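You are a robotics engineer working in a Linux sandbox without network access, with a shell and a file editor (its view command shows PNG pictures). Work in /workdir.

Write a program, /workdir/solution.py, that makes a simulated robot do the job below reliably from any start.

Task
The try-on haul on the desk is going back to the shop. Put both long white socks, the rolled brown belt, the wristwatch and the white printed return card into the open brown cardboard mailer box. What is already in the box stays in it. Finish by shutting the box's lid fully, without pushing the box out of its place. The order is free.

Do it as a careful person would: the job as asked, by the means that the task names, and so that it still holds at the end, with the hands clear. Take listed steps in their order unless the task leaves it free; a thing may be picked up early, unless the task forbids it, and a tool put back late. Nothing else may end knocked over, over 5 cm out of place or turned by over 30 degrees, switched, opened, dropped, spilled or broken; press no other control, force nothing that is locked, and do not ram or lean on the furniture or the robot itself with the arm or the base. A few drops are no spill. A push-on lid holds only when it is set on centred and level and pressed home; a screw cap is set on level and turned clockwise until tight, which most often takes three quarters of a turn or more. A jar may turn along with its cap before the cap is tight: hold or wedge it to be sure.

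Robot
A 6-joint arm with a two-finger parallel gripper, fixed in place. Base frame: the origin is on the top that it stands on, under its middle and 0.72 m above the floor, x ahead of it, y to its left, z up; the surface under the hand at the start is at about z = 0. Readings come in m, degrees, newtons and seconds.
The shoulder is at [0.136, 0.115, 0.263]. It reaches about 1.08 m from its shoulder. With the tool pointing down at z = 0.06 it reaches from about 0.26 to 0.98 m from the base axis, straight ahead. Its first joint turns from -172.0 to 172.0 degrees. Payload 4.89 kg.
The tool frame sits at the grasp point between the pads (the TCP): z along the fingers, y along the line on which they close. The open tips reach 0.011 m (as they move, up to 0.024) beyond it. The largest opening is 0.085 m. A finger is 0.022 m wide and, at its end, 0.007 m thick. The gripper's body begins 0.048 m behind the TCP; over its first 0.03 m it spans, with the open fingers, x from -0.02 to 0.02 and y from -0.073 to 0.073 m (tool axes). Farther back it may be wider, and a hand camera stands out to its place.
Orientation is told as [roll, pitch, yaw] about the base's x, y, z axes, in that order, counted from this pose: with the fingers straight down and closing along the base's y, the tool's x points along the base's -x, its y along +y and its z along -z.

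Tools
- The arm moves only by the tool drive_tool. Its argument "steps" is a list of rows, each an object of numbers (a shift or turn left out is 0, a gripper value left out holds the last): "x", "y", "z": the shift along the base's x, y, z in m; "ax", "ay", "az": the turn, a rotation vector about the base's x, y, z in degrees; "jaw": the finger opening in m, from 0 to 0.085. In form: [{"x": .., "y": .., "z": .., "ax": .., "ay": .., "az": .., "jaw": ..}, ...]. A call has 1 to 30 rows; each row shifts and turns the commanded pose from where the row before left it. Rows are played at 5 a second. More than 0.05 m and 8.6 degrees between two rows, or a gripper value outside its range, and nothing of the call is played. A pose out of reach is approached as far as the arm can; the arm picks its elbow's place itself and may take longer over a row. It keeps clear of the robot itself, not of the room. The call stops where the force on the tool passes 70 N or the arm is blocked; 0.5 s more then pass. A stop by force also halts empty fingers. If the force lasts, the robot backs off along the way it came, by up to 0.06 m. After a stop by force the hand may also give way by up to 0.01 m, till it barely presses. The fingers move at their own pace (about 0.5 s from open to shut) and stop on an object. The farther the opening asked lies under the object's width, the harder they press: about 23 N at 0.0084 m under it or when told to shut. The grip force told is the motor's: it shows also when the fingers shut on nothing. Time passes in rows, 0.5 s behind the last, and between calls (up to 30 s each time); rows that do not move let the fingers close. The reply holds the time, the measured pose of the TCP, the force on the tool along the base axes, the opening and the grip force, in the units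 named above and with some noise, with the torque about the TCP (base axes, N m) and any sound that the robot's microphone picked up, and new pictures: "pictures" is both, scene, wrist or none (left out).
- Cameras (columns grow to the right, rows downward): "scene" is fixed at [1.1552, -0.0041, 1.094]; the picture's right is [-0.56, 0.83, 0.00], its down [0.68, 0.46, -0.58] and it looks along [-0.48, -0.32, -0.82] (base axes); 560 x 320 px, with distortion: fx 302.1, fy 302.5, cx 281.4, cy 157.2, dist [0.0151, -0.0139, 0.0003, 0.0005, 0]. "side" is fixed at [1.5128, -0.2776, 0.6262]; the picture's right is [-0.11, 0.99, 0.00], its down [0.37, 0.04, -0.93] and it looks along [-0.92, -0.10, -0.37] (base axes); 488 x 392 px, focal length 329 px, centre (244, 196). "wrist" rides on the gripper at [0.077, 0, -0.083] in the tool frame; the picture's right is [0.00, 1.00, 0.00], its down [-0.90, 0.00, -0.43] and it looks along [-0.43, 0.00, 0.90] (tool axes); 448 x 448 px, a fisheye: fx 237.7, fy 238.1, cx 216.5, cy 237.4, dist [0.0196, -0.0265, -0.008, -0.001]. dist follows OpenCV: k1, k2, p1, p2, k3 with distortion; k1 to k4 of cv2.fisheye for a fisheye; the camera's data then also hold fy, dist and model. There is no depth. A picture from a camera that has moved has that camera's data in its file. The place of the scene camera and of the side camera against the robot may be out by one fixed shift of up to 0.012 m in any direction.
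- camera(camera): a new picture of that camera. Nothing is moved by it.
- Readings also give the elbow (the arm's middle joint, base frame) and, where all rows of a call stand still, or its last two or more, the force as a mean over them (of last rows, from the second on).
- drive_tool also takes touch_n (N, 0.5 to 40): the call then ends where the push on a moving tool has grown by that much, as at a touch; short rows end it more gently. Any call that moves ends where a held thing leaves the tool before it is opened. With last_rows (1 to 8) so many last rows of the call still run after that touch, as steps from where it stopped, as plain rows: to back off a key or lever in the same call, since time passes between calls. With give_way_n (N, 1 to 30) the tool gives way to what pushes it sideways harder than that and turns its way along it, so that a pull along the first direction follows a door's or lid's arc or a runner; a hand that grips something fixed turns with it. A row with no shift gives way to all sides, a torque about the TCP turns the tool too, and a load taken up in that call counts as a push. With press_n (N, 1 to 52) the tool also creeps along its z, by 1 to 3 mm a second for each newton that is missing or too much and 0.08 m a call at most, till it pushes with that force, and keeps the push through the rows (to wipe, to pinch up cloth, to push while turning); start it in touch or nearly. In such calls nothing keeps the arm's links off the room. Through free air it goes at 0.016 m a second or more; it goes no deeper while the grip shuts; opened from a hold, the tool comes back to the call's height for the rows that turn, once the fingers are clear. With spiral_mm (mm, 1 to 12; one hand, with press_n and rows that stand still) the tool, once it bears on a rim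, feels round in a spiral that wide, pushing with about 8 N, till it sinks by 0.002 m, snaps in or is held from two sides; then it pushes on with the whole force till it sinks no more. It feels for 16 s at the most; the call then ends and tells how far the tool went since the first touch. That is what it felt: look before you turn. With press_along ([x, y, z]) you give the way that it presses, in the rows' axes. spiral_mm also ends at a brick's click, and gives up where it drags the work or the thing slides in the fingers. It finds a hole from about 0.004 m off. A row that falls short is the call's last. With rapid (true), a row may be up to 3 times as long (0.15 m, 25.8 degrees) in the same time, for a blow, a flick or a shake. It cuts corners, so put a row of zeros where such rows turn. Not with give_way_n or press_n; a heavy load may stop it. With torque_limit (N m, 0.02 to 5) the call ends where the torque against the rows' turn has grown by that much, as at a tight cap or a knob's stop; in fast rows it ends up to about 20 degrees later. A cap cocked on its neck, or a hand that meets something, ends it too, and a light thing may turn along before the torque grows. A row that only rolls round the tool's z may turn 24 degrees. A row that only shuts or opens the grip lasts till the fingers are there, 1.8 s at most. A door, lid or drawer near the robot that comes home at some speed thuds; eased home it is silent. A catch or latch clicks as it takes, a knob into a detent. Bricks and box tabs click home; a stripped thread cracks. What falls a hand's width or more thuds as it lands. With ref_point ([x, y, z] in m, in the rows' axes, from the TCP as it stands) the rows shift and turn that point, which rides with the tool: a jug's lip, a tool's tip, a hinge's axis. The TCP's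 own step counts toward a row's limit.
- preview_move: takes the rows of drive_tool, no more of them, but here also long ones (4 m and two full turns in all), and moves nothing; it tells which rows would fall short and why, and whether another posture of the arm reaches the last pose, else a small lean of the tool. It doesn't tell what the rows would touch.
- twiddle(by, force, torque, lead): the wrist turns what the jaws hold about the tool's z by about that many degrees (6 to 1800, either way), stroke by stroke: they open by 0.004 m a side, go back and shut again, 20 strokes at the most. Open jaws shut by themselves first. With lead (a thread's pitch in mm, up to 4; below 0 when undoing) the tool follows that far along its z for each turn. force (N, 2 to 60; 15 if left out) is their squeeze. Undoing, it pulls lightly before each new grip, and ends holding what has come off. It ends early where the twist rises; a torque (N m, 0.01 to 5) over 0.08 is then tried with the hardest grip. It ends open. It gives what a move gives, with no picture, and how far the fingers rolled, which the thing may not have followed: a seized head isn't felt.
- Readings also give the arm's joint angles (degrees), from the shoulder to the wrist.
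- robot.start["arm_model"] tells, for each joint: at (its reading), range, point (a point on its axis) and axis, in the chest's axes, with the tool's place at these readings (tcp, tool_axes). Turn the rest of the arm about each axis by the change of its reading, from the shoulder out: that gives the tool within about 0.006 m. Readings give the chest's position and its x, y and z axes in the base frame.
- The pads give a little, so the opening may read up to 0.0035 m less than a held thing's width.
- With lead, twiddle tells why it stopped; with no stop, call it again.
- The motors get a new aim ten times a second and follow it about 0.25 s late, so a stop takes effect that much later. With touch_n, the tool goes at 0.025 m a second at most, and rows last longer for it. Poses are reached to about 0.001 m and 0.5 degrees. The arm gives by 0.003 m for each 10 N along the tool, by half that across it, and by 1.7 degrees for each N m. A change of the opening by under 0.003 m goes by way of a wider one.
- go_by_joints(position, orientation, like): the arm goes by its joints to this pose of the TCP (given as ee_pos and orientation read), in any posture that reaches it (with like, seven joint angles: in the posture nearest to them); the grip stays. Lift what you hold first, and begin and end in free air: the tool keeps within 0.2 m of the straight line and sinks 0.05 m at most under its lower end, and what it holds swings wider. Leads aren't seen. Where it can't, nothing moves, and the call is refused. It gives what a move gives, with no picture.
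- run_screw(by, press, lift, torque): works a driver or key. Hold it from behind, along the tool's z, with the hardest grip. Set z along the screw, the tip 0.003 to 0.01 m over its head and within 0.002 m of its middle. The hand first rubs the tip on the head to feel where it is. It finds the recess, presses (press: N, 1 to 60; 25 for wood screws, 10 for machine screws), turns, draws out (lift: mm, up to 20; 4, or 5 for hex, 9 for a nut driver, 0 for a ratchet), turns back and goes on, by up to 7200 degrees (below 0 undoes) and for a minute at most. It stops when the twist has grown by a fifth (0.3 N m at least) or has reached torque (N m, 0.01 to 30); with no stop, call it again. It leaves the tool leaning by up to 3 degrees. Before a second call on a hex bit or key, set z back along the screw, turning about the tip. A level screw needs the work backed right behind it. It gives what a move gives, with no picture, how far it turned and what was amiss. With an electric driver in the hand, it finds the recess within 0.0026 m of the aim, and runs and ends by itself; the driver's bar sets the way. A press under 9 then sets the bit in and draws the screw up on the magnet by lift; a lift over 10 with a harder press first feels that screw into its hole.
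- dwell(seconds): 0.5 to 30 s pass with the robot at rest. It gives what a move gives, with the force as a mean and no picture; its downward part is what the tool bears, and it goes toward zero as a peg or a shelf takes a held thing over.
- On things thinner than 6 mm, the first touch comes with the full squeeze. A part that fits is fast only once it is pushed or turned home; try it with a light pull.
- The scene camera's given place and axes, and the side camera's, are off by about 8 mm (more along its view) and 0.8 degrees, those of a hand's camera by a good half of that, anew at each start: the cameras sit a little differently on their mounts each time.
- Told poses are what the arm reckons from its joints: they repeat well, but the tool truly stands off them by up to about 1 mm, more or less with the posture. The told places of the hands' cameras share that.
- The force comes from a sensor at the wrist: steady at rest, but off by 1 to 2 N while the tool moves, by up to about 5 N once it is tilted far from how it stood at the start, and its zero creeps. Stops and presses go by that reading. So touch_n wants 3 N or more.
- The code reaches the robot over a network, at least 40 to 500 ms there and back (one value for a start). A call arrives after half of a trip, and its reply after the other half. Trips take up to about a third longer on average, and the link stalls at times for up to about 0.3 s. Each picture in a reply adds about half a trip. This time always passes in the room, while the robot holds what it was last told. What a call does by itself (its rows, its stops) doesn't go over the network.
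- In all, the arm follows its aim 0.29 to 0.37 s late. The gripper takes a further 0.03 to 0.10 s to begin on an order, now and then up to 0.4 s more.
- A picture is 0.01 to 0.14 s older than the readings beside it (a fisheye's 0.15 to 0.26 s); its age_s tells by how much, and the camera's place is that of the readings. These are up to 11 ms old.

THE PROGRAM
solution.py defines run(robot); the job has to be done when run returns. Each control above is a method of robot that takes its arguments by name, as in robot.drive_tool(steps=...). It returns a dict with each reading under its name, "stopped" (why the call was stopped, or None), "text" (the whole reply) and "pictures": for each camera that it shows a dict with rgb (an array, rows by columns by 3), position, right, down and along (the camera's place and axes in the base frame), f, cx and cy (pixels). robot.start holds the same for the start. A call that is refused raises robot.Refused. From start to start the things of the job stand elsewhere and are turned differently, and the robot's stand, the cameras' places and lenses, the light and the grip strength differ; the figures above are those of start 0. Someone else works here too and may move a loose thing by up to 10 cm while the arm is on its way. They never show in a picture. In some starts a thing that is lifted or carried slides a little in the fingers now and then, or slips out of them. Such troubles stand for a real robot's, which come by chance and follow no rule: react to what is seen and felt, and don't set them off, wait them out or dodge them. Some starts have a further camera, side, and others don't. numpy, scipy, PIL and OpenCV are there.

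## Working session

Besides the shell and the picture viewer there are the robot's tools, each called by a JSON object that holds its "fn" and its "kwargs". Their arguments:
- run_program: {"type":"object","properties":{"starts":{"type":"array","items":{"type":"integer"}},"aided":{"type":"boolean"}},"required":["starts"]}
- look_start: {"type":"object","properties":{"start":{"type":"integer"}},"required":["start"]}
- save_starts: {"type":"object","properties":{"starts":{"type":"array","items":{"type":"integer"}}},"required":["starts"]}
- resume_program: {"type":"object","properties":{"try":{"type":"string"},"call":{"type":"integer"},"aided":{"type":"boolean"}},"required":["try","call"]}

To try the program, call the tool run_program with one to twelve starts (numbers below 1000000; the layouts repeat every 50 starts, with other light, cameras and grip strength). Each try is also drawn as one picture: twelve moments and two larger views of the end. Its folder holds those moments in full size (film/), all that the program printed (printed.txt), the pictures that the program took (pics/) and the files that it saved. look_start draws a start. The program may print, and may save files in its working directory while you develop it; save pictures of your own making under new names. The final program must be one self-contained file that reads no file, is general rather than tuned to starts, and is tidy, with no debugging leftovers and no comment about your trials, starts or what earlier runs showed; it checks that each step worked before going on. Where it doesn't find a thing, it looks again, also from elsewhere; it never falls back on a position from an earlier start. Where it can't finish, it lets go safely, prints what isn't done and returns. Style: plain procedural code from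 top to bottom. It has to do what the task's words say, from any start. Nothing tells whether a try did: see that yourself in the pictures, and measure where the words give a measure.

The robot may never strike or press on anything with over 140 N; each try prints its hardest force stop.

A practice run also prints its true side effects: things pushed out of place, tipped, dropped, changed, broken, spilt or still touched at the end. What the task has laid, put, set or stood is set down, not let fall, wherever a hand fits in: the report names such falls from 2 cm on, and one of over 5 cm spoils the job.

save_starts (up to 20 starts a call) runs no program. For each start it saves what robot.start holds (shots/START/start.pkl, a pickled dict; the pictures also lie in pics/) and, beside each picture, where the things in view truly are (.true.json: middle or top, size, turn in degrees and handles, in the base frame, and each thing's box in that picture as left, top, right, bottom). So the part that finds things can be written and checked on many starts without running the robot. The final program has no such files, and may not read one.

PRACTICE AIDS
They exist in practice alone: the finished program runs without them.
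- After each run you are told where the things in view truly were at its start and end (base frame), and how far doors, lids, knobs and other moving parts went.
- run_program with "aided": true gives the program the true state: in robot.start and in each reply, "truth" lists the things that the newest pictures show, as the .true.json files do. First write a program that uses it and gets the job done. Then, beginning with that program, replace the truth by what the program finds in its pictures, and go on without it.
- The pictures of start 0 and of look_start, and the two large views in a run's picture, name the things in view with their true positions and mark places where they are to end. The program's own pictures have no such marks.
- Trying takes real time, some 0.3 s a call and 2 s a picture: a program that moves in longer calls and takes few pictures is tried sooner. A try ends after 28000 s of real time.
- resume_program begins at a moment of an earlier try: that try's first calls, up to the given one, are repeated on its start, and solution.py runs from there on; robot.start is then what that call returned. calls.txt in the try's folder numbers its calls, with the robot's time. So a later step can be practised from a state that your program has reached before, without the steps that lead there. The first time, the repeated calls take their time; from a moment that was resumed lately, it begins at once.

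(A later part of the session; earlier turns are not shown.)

```bash
cd /workdir; cat src/e_pack.py src/f_card.py
```

```text
# ---------------------------------------------------------------- room in the box

def patch(centre, axis, length, width):
    """Points spread over an oblong."""
    along, across = np.meshgrid(np.linspace(-length / 2, length / 2, 7), np.linspace(-width / 2, width / 2, 5))
    return centre + along.reshape(-1, 1) * axis + across.reshape(-1, 1) * np.cross(UP, axis)


def crowding(points, soft=1.0):
    """For sets of points: the part that is not on the box's bare floor or the dark garment; white counts as `soft`."""
    view = top_view(state['inside'], state['box']['centre'], 0.28, BED + 0.012, 0.004, inside=True)
    r, _, b = cv2.split(view['colour'])
    white = cv2.dilate(cv2.morphologyEx(np.uint8(pale(view, 0.25)), cv2.MORPH_OPEN, disc(view, 0.008)), disc(view, 0.006))
    bare = is_cardboard(view['colour']) | (b > 1.25 * r)
    hard = cv2.morphologyEx(np.uint8(view['seen'] & ~bare & (white == 0)), cv2.MORPH_OPEN, disc(view, 0.004))
    taken = np.maximum(cv2.dilate(hard, disc(view, 0.012)), soft * white)
    taken[(np.abs(in_box_frame(view['points'])[..., :2]) > (BOX_X - 0.02, BOX_Y - 0.02)).any(-1)] = 1
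    return sample(view, taken, points, 1).mean(-1)


def box_spots():
    return np.array([box_point(x, y, BED) for x in np.arange(-0.14, 0.15, 0.01) for y in np.arange(-0.12, 0.125, 0.01)])


def within_reach(p, R):
    wrist = p - 0.24 * R[:, 2]
    return np.hypot(wrist[..., 0], wrist[..., 1]) < 1.0


def check_hold(kind):
    least, most = HELD_WIDTH[kind]
    if not least < state['width'] < most:
        raise Mishap('the fingers do not hold it (opening %.4f)' % state['width'])
    state['lifted'] = True


def close_fingers():
    play([{'jaw': float(width)} for width in np.linspace(state['width'], 0, 6)[1:]] + [{}])


def lower_until_touch(p, expected):
    """Lower the hand until it, or what it holds, rests on something; an early touch is felt for twice."""
    for _ in range(2):
        if not move(p, step=0.005, touch=4) or state['p'][2] < expected + 0.008:
            return


# ---------------------------------------------------------------- the belt and the watch

def tips_at(aim, R, width, height):
    """The TCP on the tool's axis through `aim` that has the lowest corner of a fingertip at this height."""
    lowest = -tip_reach(width) * R[2, 2] + 0.011 * abs(R[2, 0]) + (width / 2 + 0.006) * abs(R[2, 1])
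    return aim + R[:, 2] * (height + lowest - aim[2]) / R[2, 2]


def rigid_poses(kind, thing, R):
    """The TCP for the last look, above the grip and at the grip: on the belt's buckle or across the watch's case."""
    aim, clear = thing['p'] + 0.021 * UP, HEIGHT[kind] + 0.012
    last_look = tips_at(aim, R, OPEN, clear)
    if kind == 'belt':
        aim = aim + thing['buckle'] + (0.026 + 0.014 * abs(R[:, 2] @ thing['axis'])) * thing['axis']
    return last_look, tips_at(aim, R, APPROACH[kind], clear), tips_at(aim, R, APPROACH[kind] - 0.025, 0.004)


def footprint(kind, thing):
    """Points under the thing and under the fingers that hold it, counted from its middle."""
    if kind == 'belt':
        return np.vstack([patch(np.zeros(3), thing['axis'], 0.08, 0.08),
                          patch(thing['buckle'] + 0.024 * thing['axis'], thing['axis'], 0.03, 0.05)])
    return np.vstack([patch(np.zeros(3), thing['axis'], 0.09, 0.04), patch(np.zeros(3), thing['axis'], 0.025, 0.08)])


def best_landing(kind, points, offset, R):
    """Where in the box a held thing can be set down level: cost, TCP and tool axes."""
    spots, turns = box_spots(), [turn(UP, angle) for angle in range(0, 360, 15)]
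    cost = 0.3 * crowding(np.array([spots[:, None] + points @ about.T for about in turns]))
    cost += np.linalg.norm(spots - box_point(*WANTED[kind], BED), axis=1)
    cost += [np.where(within_reach(spots + about @ offset, about @ R), 0, 9) for about in turns]
    for index in np.argsort(cost, axis=None)[:300]:
        k, spot = np.unravel_index(index, cost.shape)
        p, axes = spots[spot] + turns[k] @ offset, turns[k] @ R
        if usable(p - 0.015 * UP, axes, RELEASE[kind]) and usable(at_height(p, CARRY), axes, RELEASE[kind]):
            return cost[k, spot], p, axes
    return None


def plan_rigid(kind, thing):
    """The hand's axes for the grip, and the landing, that need the least lean and meet the fewest things."""
    plans = []
    for lean in (0, 8, 16, 24, 32):
        if plans and min(plan[0] for plan in plans) < 0.015 + 0.001 * lean:
            break
        choices = [hand(s * thing['axis'], lean, turn(UP, angle) @ thing['axis'])
                   for s in (1, -1) for angle in range(0, 360 if lean else 1, 30)]
        for R in sorted(choices, key=lambda R: abs(R[2, 1]) - 0.01 * R[:, 0] @ state['R'][:, 0]):
            last_look, above, grip = rigid_poses(kind, thing, R)
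            stops = (grip, APPROACH[kind]), (last_look, OPEN), (grip + LIFT * UP, APPROACH[kind])
            if within_reach(grip, R) and worth_trying(thing['p'], R) and all(usable(p, R, w, 0.01) for p, w in stops):
                level = Rotation.align_vectors([at_height(R[:, 1], 0)], [R[:, 1]])[0].as_matrix()
                landing = best_landing(kind, footprint(kind, thing), level @ (grip - thing['p']), level @ R)
                if landing:
                    plans.append((landing[0] + 0.001 * lean + 0.2 * abs(R[2, 1]), R, landing[1], landing[2]))
                break
    return min(plans, key=lambda plan: plan[0])[1:] if plans else None


def slide(poses, step):
    """Keep the fingertips pressed on what they touch while they go through the poses, then lift them off."""
    rows = rows_through([(at_height(p, state['p'][2]), R, None) for p, R in poses], step, 6)
    try:
        play([{}] * 2 + rows, press_n=6, press_along=[0, 0, -1])
    finally:
        clear = state['p'] + 0.012 * UP
        try:
            move(clear, step=0.0041)
        except Mishap:
            move(clear, step=0.0041)


def draw_clear(kind, thing):
    """Press the fingertips on a thing that lies where it cannot be taken, and slide it towards the open desk."""
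    width, top = (0.056 if kind == 'belt' else 0.0), thing['p'] + HEIGHT[kind] * UP
    ways = [box_point(x, y, 0) - thing['p'] for x, y in ((-0.12, 0.36), (-0.36, 0.34), (-0.38, -0.05))]
    way = 0.07 * unit(min(ways, key=radius))
    for angle in range(0, 360, 30):
        R = least_lean([top + 0.02 * UP, top + 0.05 * UP, top + 0.02 * UP + way], heading(angle), width)
        if R is not None:
            p = tips_at(top, R, width, top[2])
            travel(p + 0.03 * UP, R, width)
            if move(p - 0.01 * UP, R, step=0.004, touch=3):
                slide([(p + way, R)], 0.01)
            return


def look_closely(kind, thing, R):
    """Find the thing again with the open fingers just above it, or else from a little higher."""
    p = rigid_poses(kind, thing, R)[0]
    travel(p + 0.025 * UP, R, OPEN)
    for height in (0, 0.04, 0.08):
        if move(p + height * UP, R, step=0.005, touch=8):
            raise Mishap('the fingers met something above it')
        for seen in FINDERS[kind](look(), thing['p'], 0.15):
            if seen['score'] > 0.6 * SURE[kind] and radius(seen['p'] - thing['p']) < 0.03:
                return seen
    raise Mishap('it is no longer where it was')


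def locate(kind, thing, R):
    """Look from two opposite sides, so that the error of the camera's mount cancels out; the looks vote on its direction."""
    rolls = [R @ turn(UP, angle) for angle in (180, 155, -155, 130, -130)]
    rolls = [axes for axes in rolls if usable(rigid_poses(kind, thing, axes)[0], axes, OPEN, 0.01)]
    looks = [look_closely(kind, thing, axes) for axes in rolls[:1] + [R]]
    best = max(looks, key=lambda seen: seen['score'] + 3 * sum(abs(seen['axis'] @ one['axis']) for one in looks + [thing]))
    return {**best, 'p': np.mean([seen['p'] for seen in looks], 0)}


def take(kind, thing, R):
    """Lower the fingers round the thing, a little aside if one of them comes down on it, and close them."""
    _, above, grip = rigid_poses(kind, thing, R)
    along, across = thing['axis'], np.cross(UP, thing['axis'])
    for shift in (0 * along, 0.006 * along, 0.003 * along + 0.007 * across, 0.003 * along - 0.007 * across):
        move(above + shift, R, APPROACH[kind], step=0.03)
        if not move(grip + shift, R, step=0.005, touch=5) or state['p'][2] < grip[2] + 0.005:
            close_fingers()
            check_hold(kind)
            state['way back'] = [(state['p'] + LIFT * UP, R, None), (state['p'], R, None), (state['p'], R, RELEASE[kind])]
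            return
    raise Mishap('a finger comes down on something')


def carry_to_wall(middle):
    """Lift the thing a little and keep it that low up to the box's wall."""
    p, R = state['p'] + LIFT * UP, state['R']
    way = box_point(*np.clip(in_box_frame(middle), (-BOX_X, -BOX_Y, 0), (BOX_X, BOX_Y, 0))) - at_height(middle, 0)
    stops = [p + distance * unit(way) for distance in np.arange(0.02, radius(way) - 0.09, 0.02)]
    stops = list(takewhile(lambda stop: usable(stop, R, state['width'], 0.03), stops))
    play(rows_through([(stop, R, None) for stop in [p] + stops], 0.0201))


def pack_rigid(kind, thing):
    """Take the belt or the watch, carry it over the wall and set it down by touch."""
    for _ in range(3):
        plan = plan_rigid(kind, thing)
        if plan is None:
            draw_clear(kind, thing)
            raise Mishap('it lay where the hand cannot grip it')
        R, landing, landing_axes = plan
        state['tried'].append((thing['p'], R))
        before, thing = thing, locate(kind, thing, R)
        if abs(thing['axis'] @ before['axis']) > 0.985:
            break
    take(kind, thing, R)
    carry_to_wall(thing['p'])
    check_hold(kind)
    travel(at_height(landing, CARRY), landing_axes, step=0.03, height=CARRY)
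    move(landing + 0.045 * UP, landing_axes, step=0.02)
    lower_until_touch(landing - (BED + 0.005) * UP, landing[2])
    check_hold(kind)
    state['way back'] = None
    set_fingers(RELEASE[kind])
    move(state['p'] - 0.05 * landing_axes[:, 2], step=0.02)


# ---------------------------------------------------------------- the socks

def sock_lane(bend, hang):
    """Poses that lay a hanging sock flat along the box, drawing it towards the robot; its ends lie `bend` aside."""
    along, front = box_axes(state['box'])[:, :2].T
    lanes = np.arange(-0.105, 0.11, 0.015)
    cost = crowding(np.array([patch(box_point(-0.03, y, 0), along, 0.2, 0.08) for y in lanes])) + 1.2 * lanes
    fold = 0.7 * (hang - HANG)
    way = (fold, hang + 0.14), (fold, hang + 0.03), (0, HANG + 0.02), (0.09, 0.1), (0.17, 0.055)
    for lane in lanes[np.argsort(cost)] + 0.02 * bend:
        for x in np.arange(0.1, 0.0, -0.02):
            points = [box_point(x - back, lane, z) for back, z in way]
            axes = list(takewhile(lambda R: R is not None, (least_lean([p], -front, 0.04) for p in points)))
            if len(axes) == len(points):
                return [(p, R, None) for p, R in zip(points, axes)]
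    raise Mishap('no place was found for it in the box')


def sock_grip(sock):
    """Where and how to pinch: at the middle and along the sock if that can be reached, else as near to it as can be."""
    across = np.cross(UP, sock['axis'])
    across = across if (sock['line'].mean(0) - sock['p']) @ across >= 0 else -across
    others = sorted(sock['line'][4:-4:3], key=lambda p: radius(p - sock['p']))
    for p in [sock['p']] + [at_height(p, sock['p'][2]) for p in others]:
        for angle in (0, 180, 45, 225, -45, 135, 90, 270):
            R = least_lean([p + (0.03 if p[2] > 0 else 0.012) * UP], turn(UP, angle) @ across, OPEN)
            if R is not None and worth_trying(p, R):
                return p, R, np.cos(np.radians(angle))
    raise Mishap('no grip was found that the arm can reach')


def raised(p, height, facing):
    """A pose at this height over p, leaning or further from the base if need be."""
    for shift in np.arange(0, 0.25, 0.04):
        q = at_height(p + shift * unit(at_height(p, 0)), height)
        R = least_lean([q], facing, 0.01)
        if R is not None:
            return q, R, None
    raise Mishap('it cannot be lifted there')


def pinch_cloth(point, R):
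    """Press the open fingertips on the cloth and sweep them together just above the surface under it."""
    low = tips_at(point, R, OPEN, point[2] + 0.002)
    move(low, R, step=0.005, touch=12)
    height = point[2] + max(state['p'][2] - low[2], 0.002)
    play(rows_through([(tips_at(point, R, width, height), R, width) for width in np.linspace(OPEN, 0, 6)]) + [{}])


def pack_sock(_, sock):
    """Pinch a fold across the sock's middle, lift it clear and lay it down doubled."""
    p, R, bend = sock_grip(sock)
    state['tried'].append((p, R))
    hang = HANG if sock['length'] > 0.3 and radius(p - sock['p']) < 0.01 else SOCK_LENGTH
    lift = [raised(p, height, -R[:, 0]) for height in (HANG, hang + 0.14)]
    lane = sock_lane(bend, hang)
    travel(p + 0.055 * UP, R, OPEN)
    views = [top_view(camera, p, 0.09, p[2] + SOCK_H, 0.003) for camera in (sock['camera'], look())]
    both = views[0]['seen'] & views[1]['seen']
    if p[2] == 0 and (pale(views[0], 0.25) != pale(views[1], 0.25))[both].sum() > 0.2 * both.sum():
        raise Mishap('it is no longer where it was')
    pinch_cloth(p, R)
    check_hold('sock')
    state['way back'] = [lift[0], (state['p'] + 0.02 * UP, R, None)]
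    play(rows_through(lift, 0.03))
    check_hold('sock')
    travel(*lane[0], step=0.03)
    play([{}] * 2 + rows_through(lane[1:], 0.02))
    check_hold('sock')
    state['way back'] = None
    set_fingers(0.04)
    move(state['p'] + 0.12 * UP, step=0.03)


# ---------------------------------------------------------------- the card

def pinch_pose(edge_point, inward):
    """The level hand with its fingertips above and below the part of the card that overhangs the desk."""
    for side in (1, -1):
        R = hand(side * np.cross(UP, inward), 88, inward)
        p = edge_point - 0.042 * inward - 0.001 * UP
        stops = p, p - 0.07 * inward, p - 0.07 * inward + 0.12 * UP, p + 0.1 * UP
        if worth_trying(p, R) and all(usable(stop, R, 0.04) for stop in stops):
            return p, R
    return None


def sliding_pose(middle, axis, roll=0):
    """Two fingertips on the card, a little behind its middle, with the hand rolled by this much against it."""
    return middle - 0.012 * axis + tip_reach(0.035) * UP, hand(turn(UP, roll) @ axis)


def can_slide(stops, roll):
    """Whether the upright hand can take the card through the stops, each a middle and a direction."""
    wrist = None
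    for (p, axis), (q, next_axis) in zip(stops, stops[1:]):
        for k in np.linspace(0, 1, 4):
            joints = arm_joints(*sliding_pose(p + k * (q - p), unit(axis + k * (next_axis - axis)), roll))
            if joints is None or box_clearance(joints, 0.035) < 0.012 or (wrist and abs(joints[6] - wrist) > 90):
                return False
            wrist = joints[6]
    return True


def card_route(card):
    """The clearest way to slide the card to the desk's edge: its stops, the hand's roll and the edge there."""
    for spot in desk_spots():
        camera = view_of(spot, 0.32)
        edge = desk_edge(camera, spot, 0.4)
        if edge:
            break
    else:
        raise Mishap("the desk's edge was not found")
    out, along = edge['out'], np.cross(UP, edge['out'])
    axis = card['axis'] if card['axis'] @ out >= 0 else -card['axis']
    foot = card['p'] + ((edge['p'] - card['p']) @ out) * out
    views = [top_view(one, (card['p'] + foot) / 2, 0.5, 0.0, 0.004) for one in (camera, card['camera'])]
    view = views[0]
    clear = (views[0]['seen'] & is_desk(views[0]['colour'])) | (views[1]['seen'] & is_desk(views[1]['colour']))
    blocked = (views[0]['seen'] | views[1]['seen']) & ~clear & ((view['points'] - foot) @ out < -0.015)
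    blocked &= np.linalg.norm(view['points'] - card['p'], axis=-1) > 0.082
    blocked = cv2.morphologyEx(np.uint8(blocked), cv2.MORPH_OPEN, np.ones((2, 2), np.uint8)) > 0
    blocked |= (np.abs(in_box_frame(view['points'])[..., :2]) < (BOX_X + 0.03, BOX_Y + 0.03)).all(-1)
    room = cv2.distanceTransform(np.uint8(~blocked), cv2.DIST_L2, 5) * view['pitch']
    room = np.minimum(room, np.linalg.norm(view['points'], axis=-1) - STEADY + 0.1)
    routes = []
    for shift in np.arange(-0.3, 0.31, 0.02):
        goal = foot + shift * along
        if radius(goal) < STEADY - 0.05 or not usable(*sliding_pose(goal, out), OPEN):
            continue
        if any(pinch_pose(goal + slack * along, -out) is None for slack in (0.01, -0.01)):
            continue
        short = goal - (CARD_L / 2 + 0.025) * out
        for aside in np.arange(-0.15, 0.16, 0.03) if radius(short - card['p']) > 0.2 else [0]:
            via = card['p'] + 0.3 * (short - card['p']) + aside * along
            way = np.vstack([np.linspace(card['p'], via, 12), np.linspace(via, short, 24), np.linspace(short, goal, 4)])
            cost = 1000 * np.mean(np.maximum(0.1 - sample(view, room, way), 0) ** 2) + 0.1 * (abs(shift) + abs(aside))
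            routes.append((cost, [(card['p'], axis), (via, axis), (0.45 * via + 0.55 * short, out), (short, out)], goal))
    rolls = [roll for roll in (0, 180, 90, -90) if usable(card['p'] + 0.04 * UP, hand(turn(UP, roll) @ axis), OPEN)]
    for _, stops, goal in sorted(routes, key=lambda route: route[0])[:150]:
        for roll in rolls:
            if can_slide(stops, roll):
                return stops, roll, {'p': goal, 'out': out}
    return None


def card_from_above(p, axis, roll=0):
    """Hold the open hand just over the card and find it again."""
    for height in (0.06, 0.1):
        travel(at_height(p, height), hand(turn(UP, roll) @ axis), OPEN, height=0.1)
        camera = look()
        card = nearest([card for card in find_cards(camera, p, 0.17) if card['score'] > 0.7], p)
        if card is not None and radius(card['p'] - p) < 0.06:
            return {**card, 'axis': card['axis'] * np.sign(card['axis'] @ axis), 'camera': camera}
    raise Mishap('it is no longer where it was')


def slide_card(card, stops, roll=0):
    """Press two fingertips on the card and take it through the stops."""
    p, R = sliding_pose(card['p'], card['axis'], roll)
    move(p + 0.008 * UP, R, 0.035, step=0.02)
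    if not move(p - 0.008 * UP, R, step=0.002, touch=3) or state['p'][2] > p[2] + 0.005:
        raise Mishap('the fingertips did not come down on it')
    slide([sliding_pose(middle, axis, roll) for middle, axis in stops], 0.02)


def bring_to_edge(card):
    """Slide the card until it overhangs the desk's edge. Tell where it crosses the edge, and its direction."""
    route = card_route(card)
    if route is None:
        draw_clear('card', card)
        raise Mishap('it lay where the hand cannot slide it')
    stops, roll, edge = route
    out, aim = edge['out'], stops[-1][0]
    off = card['p'] - edge['p']
    if off @ out > -0.09 and radius(off - (off @ out) * out) < 0.025 and stops[0][1] @ out > 0.96:
        aim = card['p']
    else:
        slide_card(card_from_above(*stops[0], roll), stops[1:], roll)
    for tolerance in (0.005, 0.005, 0.005, 0.007, 0.009, 0.011):
        card = card_from_above(aim, out)
        seen = desk_edge(card['camera'], aim, 0.2)
        if seen and seen['out'] @ out > 0.99:
            edge['p'] = edge['p'] + ((seen['p'] - edge['p']) @ out) * out
        aim = edge['p'] - (CARD_L / 2 - OVERHANG) * out
        lacking = (aim - card['p']) @ out
        if -0.007 < lacking < tolerance and card['axis'] @ out > 1 - tolerance:
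            return card['p'] + (CARD_L / 2 - OVERHANG + max(lacking - 0.003, 0)) * card['axis'], card['axis']
        slide_card(card, [(aim, out)])
    raise Mishap('it does not follow the fingertips')


def card_landing():
    """Where the card's far edge is to touch down in the box, with nothing hard under the card or the hand."""
    along, front = box_axes(state['box'])[:, :2].T
    spots = box_spots()
    cost = crowding(spots[:, None] + patch(-0.03 * along, along, CARD_L + 0.07, CARD_W), soft=0.05)
    cost += np.linalg.norm(spots - box_point(*WANTED['card'], BED), axis=1)
    for spot in spots[np.argsort(cost)[:200]]:
        far_edge = spot + CARD_L / 2 * along
        for side in (1, -1):
            poses = laying_poses(far_edge, along, side * np.cross(UP, along))
            if all(usable(p, R, width or 0.002, 0.008) for p, R, width in poses[:2] + poses[-3:]):
                return poses
    raise Mishap('no place was found for it in the box')


def laying_poses(far_edge, along, facing):
    """The far edge touches first; then the fingers open, and the lower one lets the near end down."""
    R = hand(facing, 52, along)
    start = far_edge - (CARD_L - 0.007) * R[:, 2]
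    poses = [(at_height(start, 0.23), R, None), (start + 0.03 * UP, R, None), (start, R, None)]
    for lean, width, slope, distance in ((52, 0.014, 38, 0.097), (46, 0.03, 31, 0.102), (38, 0.045, 22, 0.108),
                                         (32, 0.05, 14, 0.114), (28, 0.05, 9, 0.122), (28, 0.05, 8, 0.138)):
        R = hand(facing, lean, along)
        tip = far_edge + distance * (np.sin(np.radians(slope)) * UP - np.cos(np.radians(slope)) * along)
        poses.append((tip - tip_reach(width) * R[:, 2] + width / 2 * R[:, 1] * np.sign(R[2, 1]), R, width))
    return poses + [(poses[-1][0] + 0.1 * UP, R, 0.05)]


def pack_card(_, card):
    """Slide the card to the desk's edge, pinch it where it overhangs and lay it in the box."""
    laying = card_landing()
    edge_point, out = bring_to_edge(card)
    pinch = pinch_pose(edge_point, -out)
    if pinch is None:
        draw_clear('card', {'p': edge_point - 0.03 * out})
        raise Mishap('it lay where the hand cannot grip it')
    p, R = pinch
    state['tried'].append(pinch)
    travel(p + 0.07 * out, R, 0.04, height=0.12)
    if move(p, R, step=0.005, touch=6):
        move(p + 0.07 * out)
        raise Mishap("the fingers met something at the desk's edge")
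    close_fingers()
    if state['width'] < HELD_WIDTH['card'][0]:
        play(rows_through([(p, R, 0.04), (p + 0.07 * out, R, None)], 0.015))
        raise Mishap('the fingers missed it')
    state['way back'] = [(p + 0.06 * UP, R, None), (p, R, None), (p, R, 0.04), (p + 0.07 * out, R, None)]
    check_hold('card')
    play(rows_through([(p + 0.035 * UP, R, None), (p + 0.1 * UP - 0.05 * out, R, None)], 0.015))
    check_hold('card')
    travel(*laying[0], step=0.03, height=0.23)
    move(*laying[1], step=0.02)
    check_hold('card')
    state['way back'] = None
    play(rows_through(laying[2:-1], 0.008, 4))
    move(*laying[-1], step=0.02)
```

```bash
cd /workdir; cat src/g_lid.py src/z_run.py; cat dev/dbg.py
```

```text
# ---------------------------------------------------------------- the lid

def lid_pose(angle, x):
    """The open hand pointing along the hinge, with the lid's side edge and its flap between the fingers."""
    axes = box_axes(state['box'])
    along, outward, top = (axes @ lid_axes(angle)).T
    z = unit(along - 0.5 * outward[2] * outward - 0.25 * max(top[2], 0) * top)
    y = -unit(top - z * (top @ z)) * np.linalg.det(axes)
    return box_point(*HINGE) + x * along + 0.29 * outward - 0.02 * top, np.column_stack([np.cross(y, z), y, z])


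def let_lid_down():
    """Line the fingers up with the lid's edge, lead it round its hinge and slip them out just above the wall."""
    beside, within = -BOX_X - 0.1, -BOX_X + 0.028
    for _ in range(3):
        angle = state['box']['lid']
        travel(*lid_pose(angle, beside), OPEN)
        state['box']['lid'] = lid_angle(look(), np.arange(angle - 15, angle + 15, 0.5))
        if abs(state['box']['lid'] - angle) < 2:
            break
    angle = state['box']['lid']
    move(*lid_pose(angle, -BOX_X - 0.04), step=0.02)
    if move(*lid_pose(angle, within), step=0.005, touch=4):
        move(*lid_pose(angle, beside), step=0.02)
        raise Mishap("the fingers met the lid's edge")
    try:
        play(rows_through([lid_pose(a, within) + (None,) for a in np.linspace(angle, 16, int(angle / 3))[1:]]))
        state['box']['lid'] = 0.0
    finally:
        move(state['p'] - 0.1 * box_axes(state['box'])[:, 0], step=0.01)


def press_lid(force):
    """Press the lid's front edge down with the fingertips; tell how high it then stands over the wall."""
    ajar = LID_LENGTH * np.sin(np.radians(state['box']['lid']))
    state['box']['lid'] = 0.0
    along = box_axes(state['box'])[:, 0]
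    spot = box_point(-0.06, BOX_Y - 0.03, BOX_H)
    R = least_lean([spot + 0.05 * UP, spot + 0.15 * UP], along, 0.0)
    if R is None:
        raise Mishap('its front edge is out of reach')
    p = tips_at(spot, R, 0.0, BOX_H)
    travel(p + (0.06 + ajar) * UP, R, 0.0, height=0.26 + ajar)
    move(p - 0.01 * UP, R, step=0.004, touch=force)
    gap = state['p'][2] - p[2]
    move(p + (0.12 + ajar) * UP, R)
    return gap


def shut_lid():
    """Let the lid down, see that it is down and feel that it is home."""
    for force in (6, 6, 12, 18):
        try:
            view_lid()
            if state['box']['lid'] > 25:
                let_lid_down()
            elif press_lid(force) < 0.007:
                return True
        except Mishap as mishap:
            print('the lid: %s' % mishap)
    return False


# ---------------------------------------------------------------- the job

LEAST_AREA = {'sock': 0.005, 'belt': 0.0015, 'watch': 0.0006, 'card': 0.0015}
PACKERS = {'sock': pack_sock, 'belt': pack_rigid, 'watch': pack_rigid, 'card': pack_card}


def put_back(way_back):
    """Take a held thing back to where it lay; if that fails, set it down on what is under it."""
    try:
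        travel(*way_back[0], step=0.03, height=max(state['p'][2], CARRY))
        play(rows_through(way_back[1:], 0.01))
    except Mishap as mishap:
        print('while putting it back: %s' % mishap)
        move(at_height(state['p'], 0.025), step=0.005, touch=4)


def let_go():
    """Put back whatever the hand still holds, open it and lift it."""
    way_back, state['way back'] = state['way back'], None
    try:
        if way_back and state['width'] > HELD_WIDTH['card'][0]:
            put_back(way_back)
        set_fingers(min(state['width'] + 0.025, OPEN))
        move(at_height(state['p'], max(state['p'][2], CARRY)), step=0.03)
    except Mishap as mishap:
        print('while letting go: %s' % mishap)


def arrived(kind, before):
    """Look into the box: does it hold something of this size that the picture `before` did not show?"""
    views = [top_view(camera, state['box']['centre'], 0.28, BED + 0.015, 0.003, True) for camera in (before, view_inside())]
    both = views[0]['seen'] & views[1]['seen']
    old, new = (np.log(cv2.GaussianBlur(view['colour'], (0, 0), 1.0) + 0.05) for view in views)
    changed = both & (np.abs(new - old - np.median((new - old)[both], 0)).max(-1) > 0.35)
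    area = cv2.morphologyEx(np.uint8(changed), cv2.MORPH_OPEN, disc(views[0], 0.004)).sum() * views[0]['pitch'] ** 2
    return area > LEAST_AREA[kind]


def pack(kind):
    """Put one thing into the box, finding it anew after each mishap. Tell where it is in the end."""
    hints, before, draped = [], state['inside'], None
    state['lifted'] = False
    for attempt in range(8):
        thing = draped or seek(kind, hints)
        if thing is None:
            return 'nowhere to be seen'
        hints, draped = [thing['p']], None
        try:
            PACKERS[kind](kind, thing)
        except Mishap as mishap:
            print('the %s: %s' % (kind, mishap))
            hints.insert(0, state['p'])
            if state['lifted'] and kind == 'watch':
                state['slips'] += hints
            let_go()
        try:
            if state['lifted']:
                inside = arrived(kind, before)
                draped = draped_sock(before, state['inside']) if kind == 'sock' and attempt < 5 else None
                if inside and not draped:
                    return 'in the box'
        except Mishap as mishap:
            print('while looking into the box: %s' % mishap)
            let_go()
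    return 'still outside'


def run(robot):
    state.update({'robot': robot, 'model': robot.start['arm_model'], 'chest': np.array(robot.start['chest position']),
                  'gains': {}, 'white': {}, 'way back': None, 'slips': [], 'tried': [], 'misses': 0})
    note(robot.start)
    left = [(kind, 'still outside') for kind in ('sock', 'sock', 'belt', 'watch', 'card')]
    shut = False
    try:
        find_box()
        for _ in range(2):
            for entry in list(left):
                place = pack(entry[0])
                left.remove(entry)
                if place != 'in the box':
                    left.append((entry[0], place))
        if all(place != 'still outside' for _, place in left):
            shut = shut_lid()
    except Mishap as mishap:
        print('stopped: %s' % mishap)
        let_go()
    for kind, place in left:
        print('not done: the %s is %s' % (kind, place))
    print('the lid is shut' if shut else 'not done: the lid is not shut')


# ---- dev log
import sys as _sys, pickle as _pickle, time as _time
np.set_printoptions(precision=3, suppress=True, linewidth=200)
_log = open('log.txt', 'w')
def _L(*a): print(*a, file=_log, flush=True)
def _bf(p): return in_box_frame(p) if 'box' in state else p
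_note = note
_n = [0]
def note(reply):
    r = _note(reply)
    f = _sys._getframe(1); names = []
    while f and len(names) < 6:
        if f.f_code.co_name not in ('play', 'move', 'w', '_wrapped'): names.append('%s:%d' % (f.f_code.co_name, f.f_lineno))
        f = f.f_back
    _L('#%d' % _n[0], r['time'], _bf(state['p']), 'tilt %.0f' % np.degrees(np.arccos(np.clip(-state['R'][2, 2], -1, 1))), 'F', r['contact_force'], 'w', r['width'], names[:2], (r.get('stopped') or '')[:110])
    _n[0] += 1
    return r
_prepare = prepare
_k = [0]
def prepare(picture, name):
    c = _prepare(picture, name)
    _k[0] += 1
    _L('  pic', _k[0], name, 'white %.0f' % state['white'].get(name, 0))
    _pickle.dump({'pic': {k: v for k, v in picture.items()}, 'name': name, 'state': {k: state.get(k) for k in ('p', 'R', 'width', 'joints', 'box', 'gains', 'white', 'model', 'chest')}}, open('p%03d.pkl' % _k[0], 'wb'))
    if name == 'wrist' and _k[0] > 2: _n[0] += 1
    return c
def _wrap(name, fn):
    def w(*a, **k):
        r = fn(*a, **k)
        _L('   ', name, [(_bf(t['p'])[:2], round(float(t['score']), 3), round(azimuth(t['axis'] @ box_axes(state['box'])))) for t in r])
        return r
    return w
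for _kind in list(FINDERS): FINDERS[_kind] = _wrap(_kind, FINDERS[_kind])
find_cards = FINDERS['card']
_fit = fit_box
def fit_box(cameras, box, size, least, fit_lid=False):
    r = _fit(cameras, box, size, least, fit_lid)
    if least < 0.01: _L('    box %.2f' % r[0], r[1]['centre'][:2], round(r[1]['front'], 1), r[1]['lid'])
    return r
_edge = desk_edge
def desk_edge(*a):
    r = _edge(*a)
    _L('    edge', r and (_bf(r['p'])[:2], round(azimuth(r['out'] @ box_axes(state['box'])), 1)))
    return r
```

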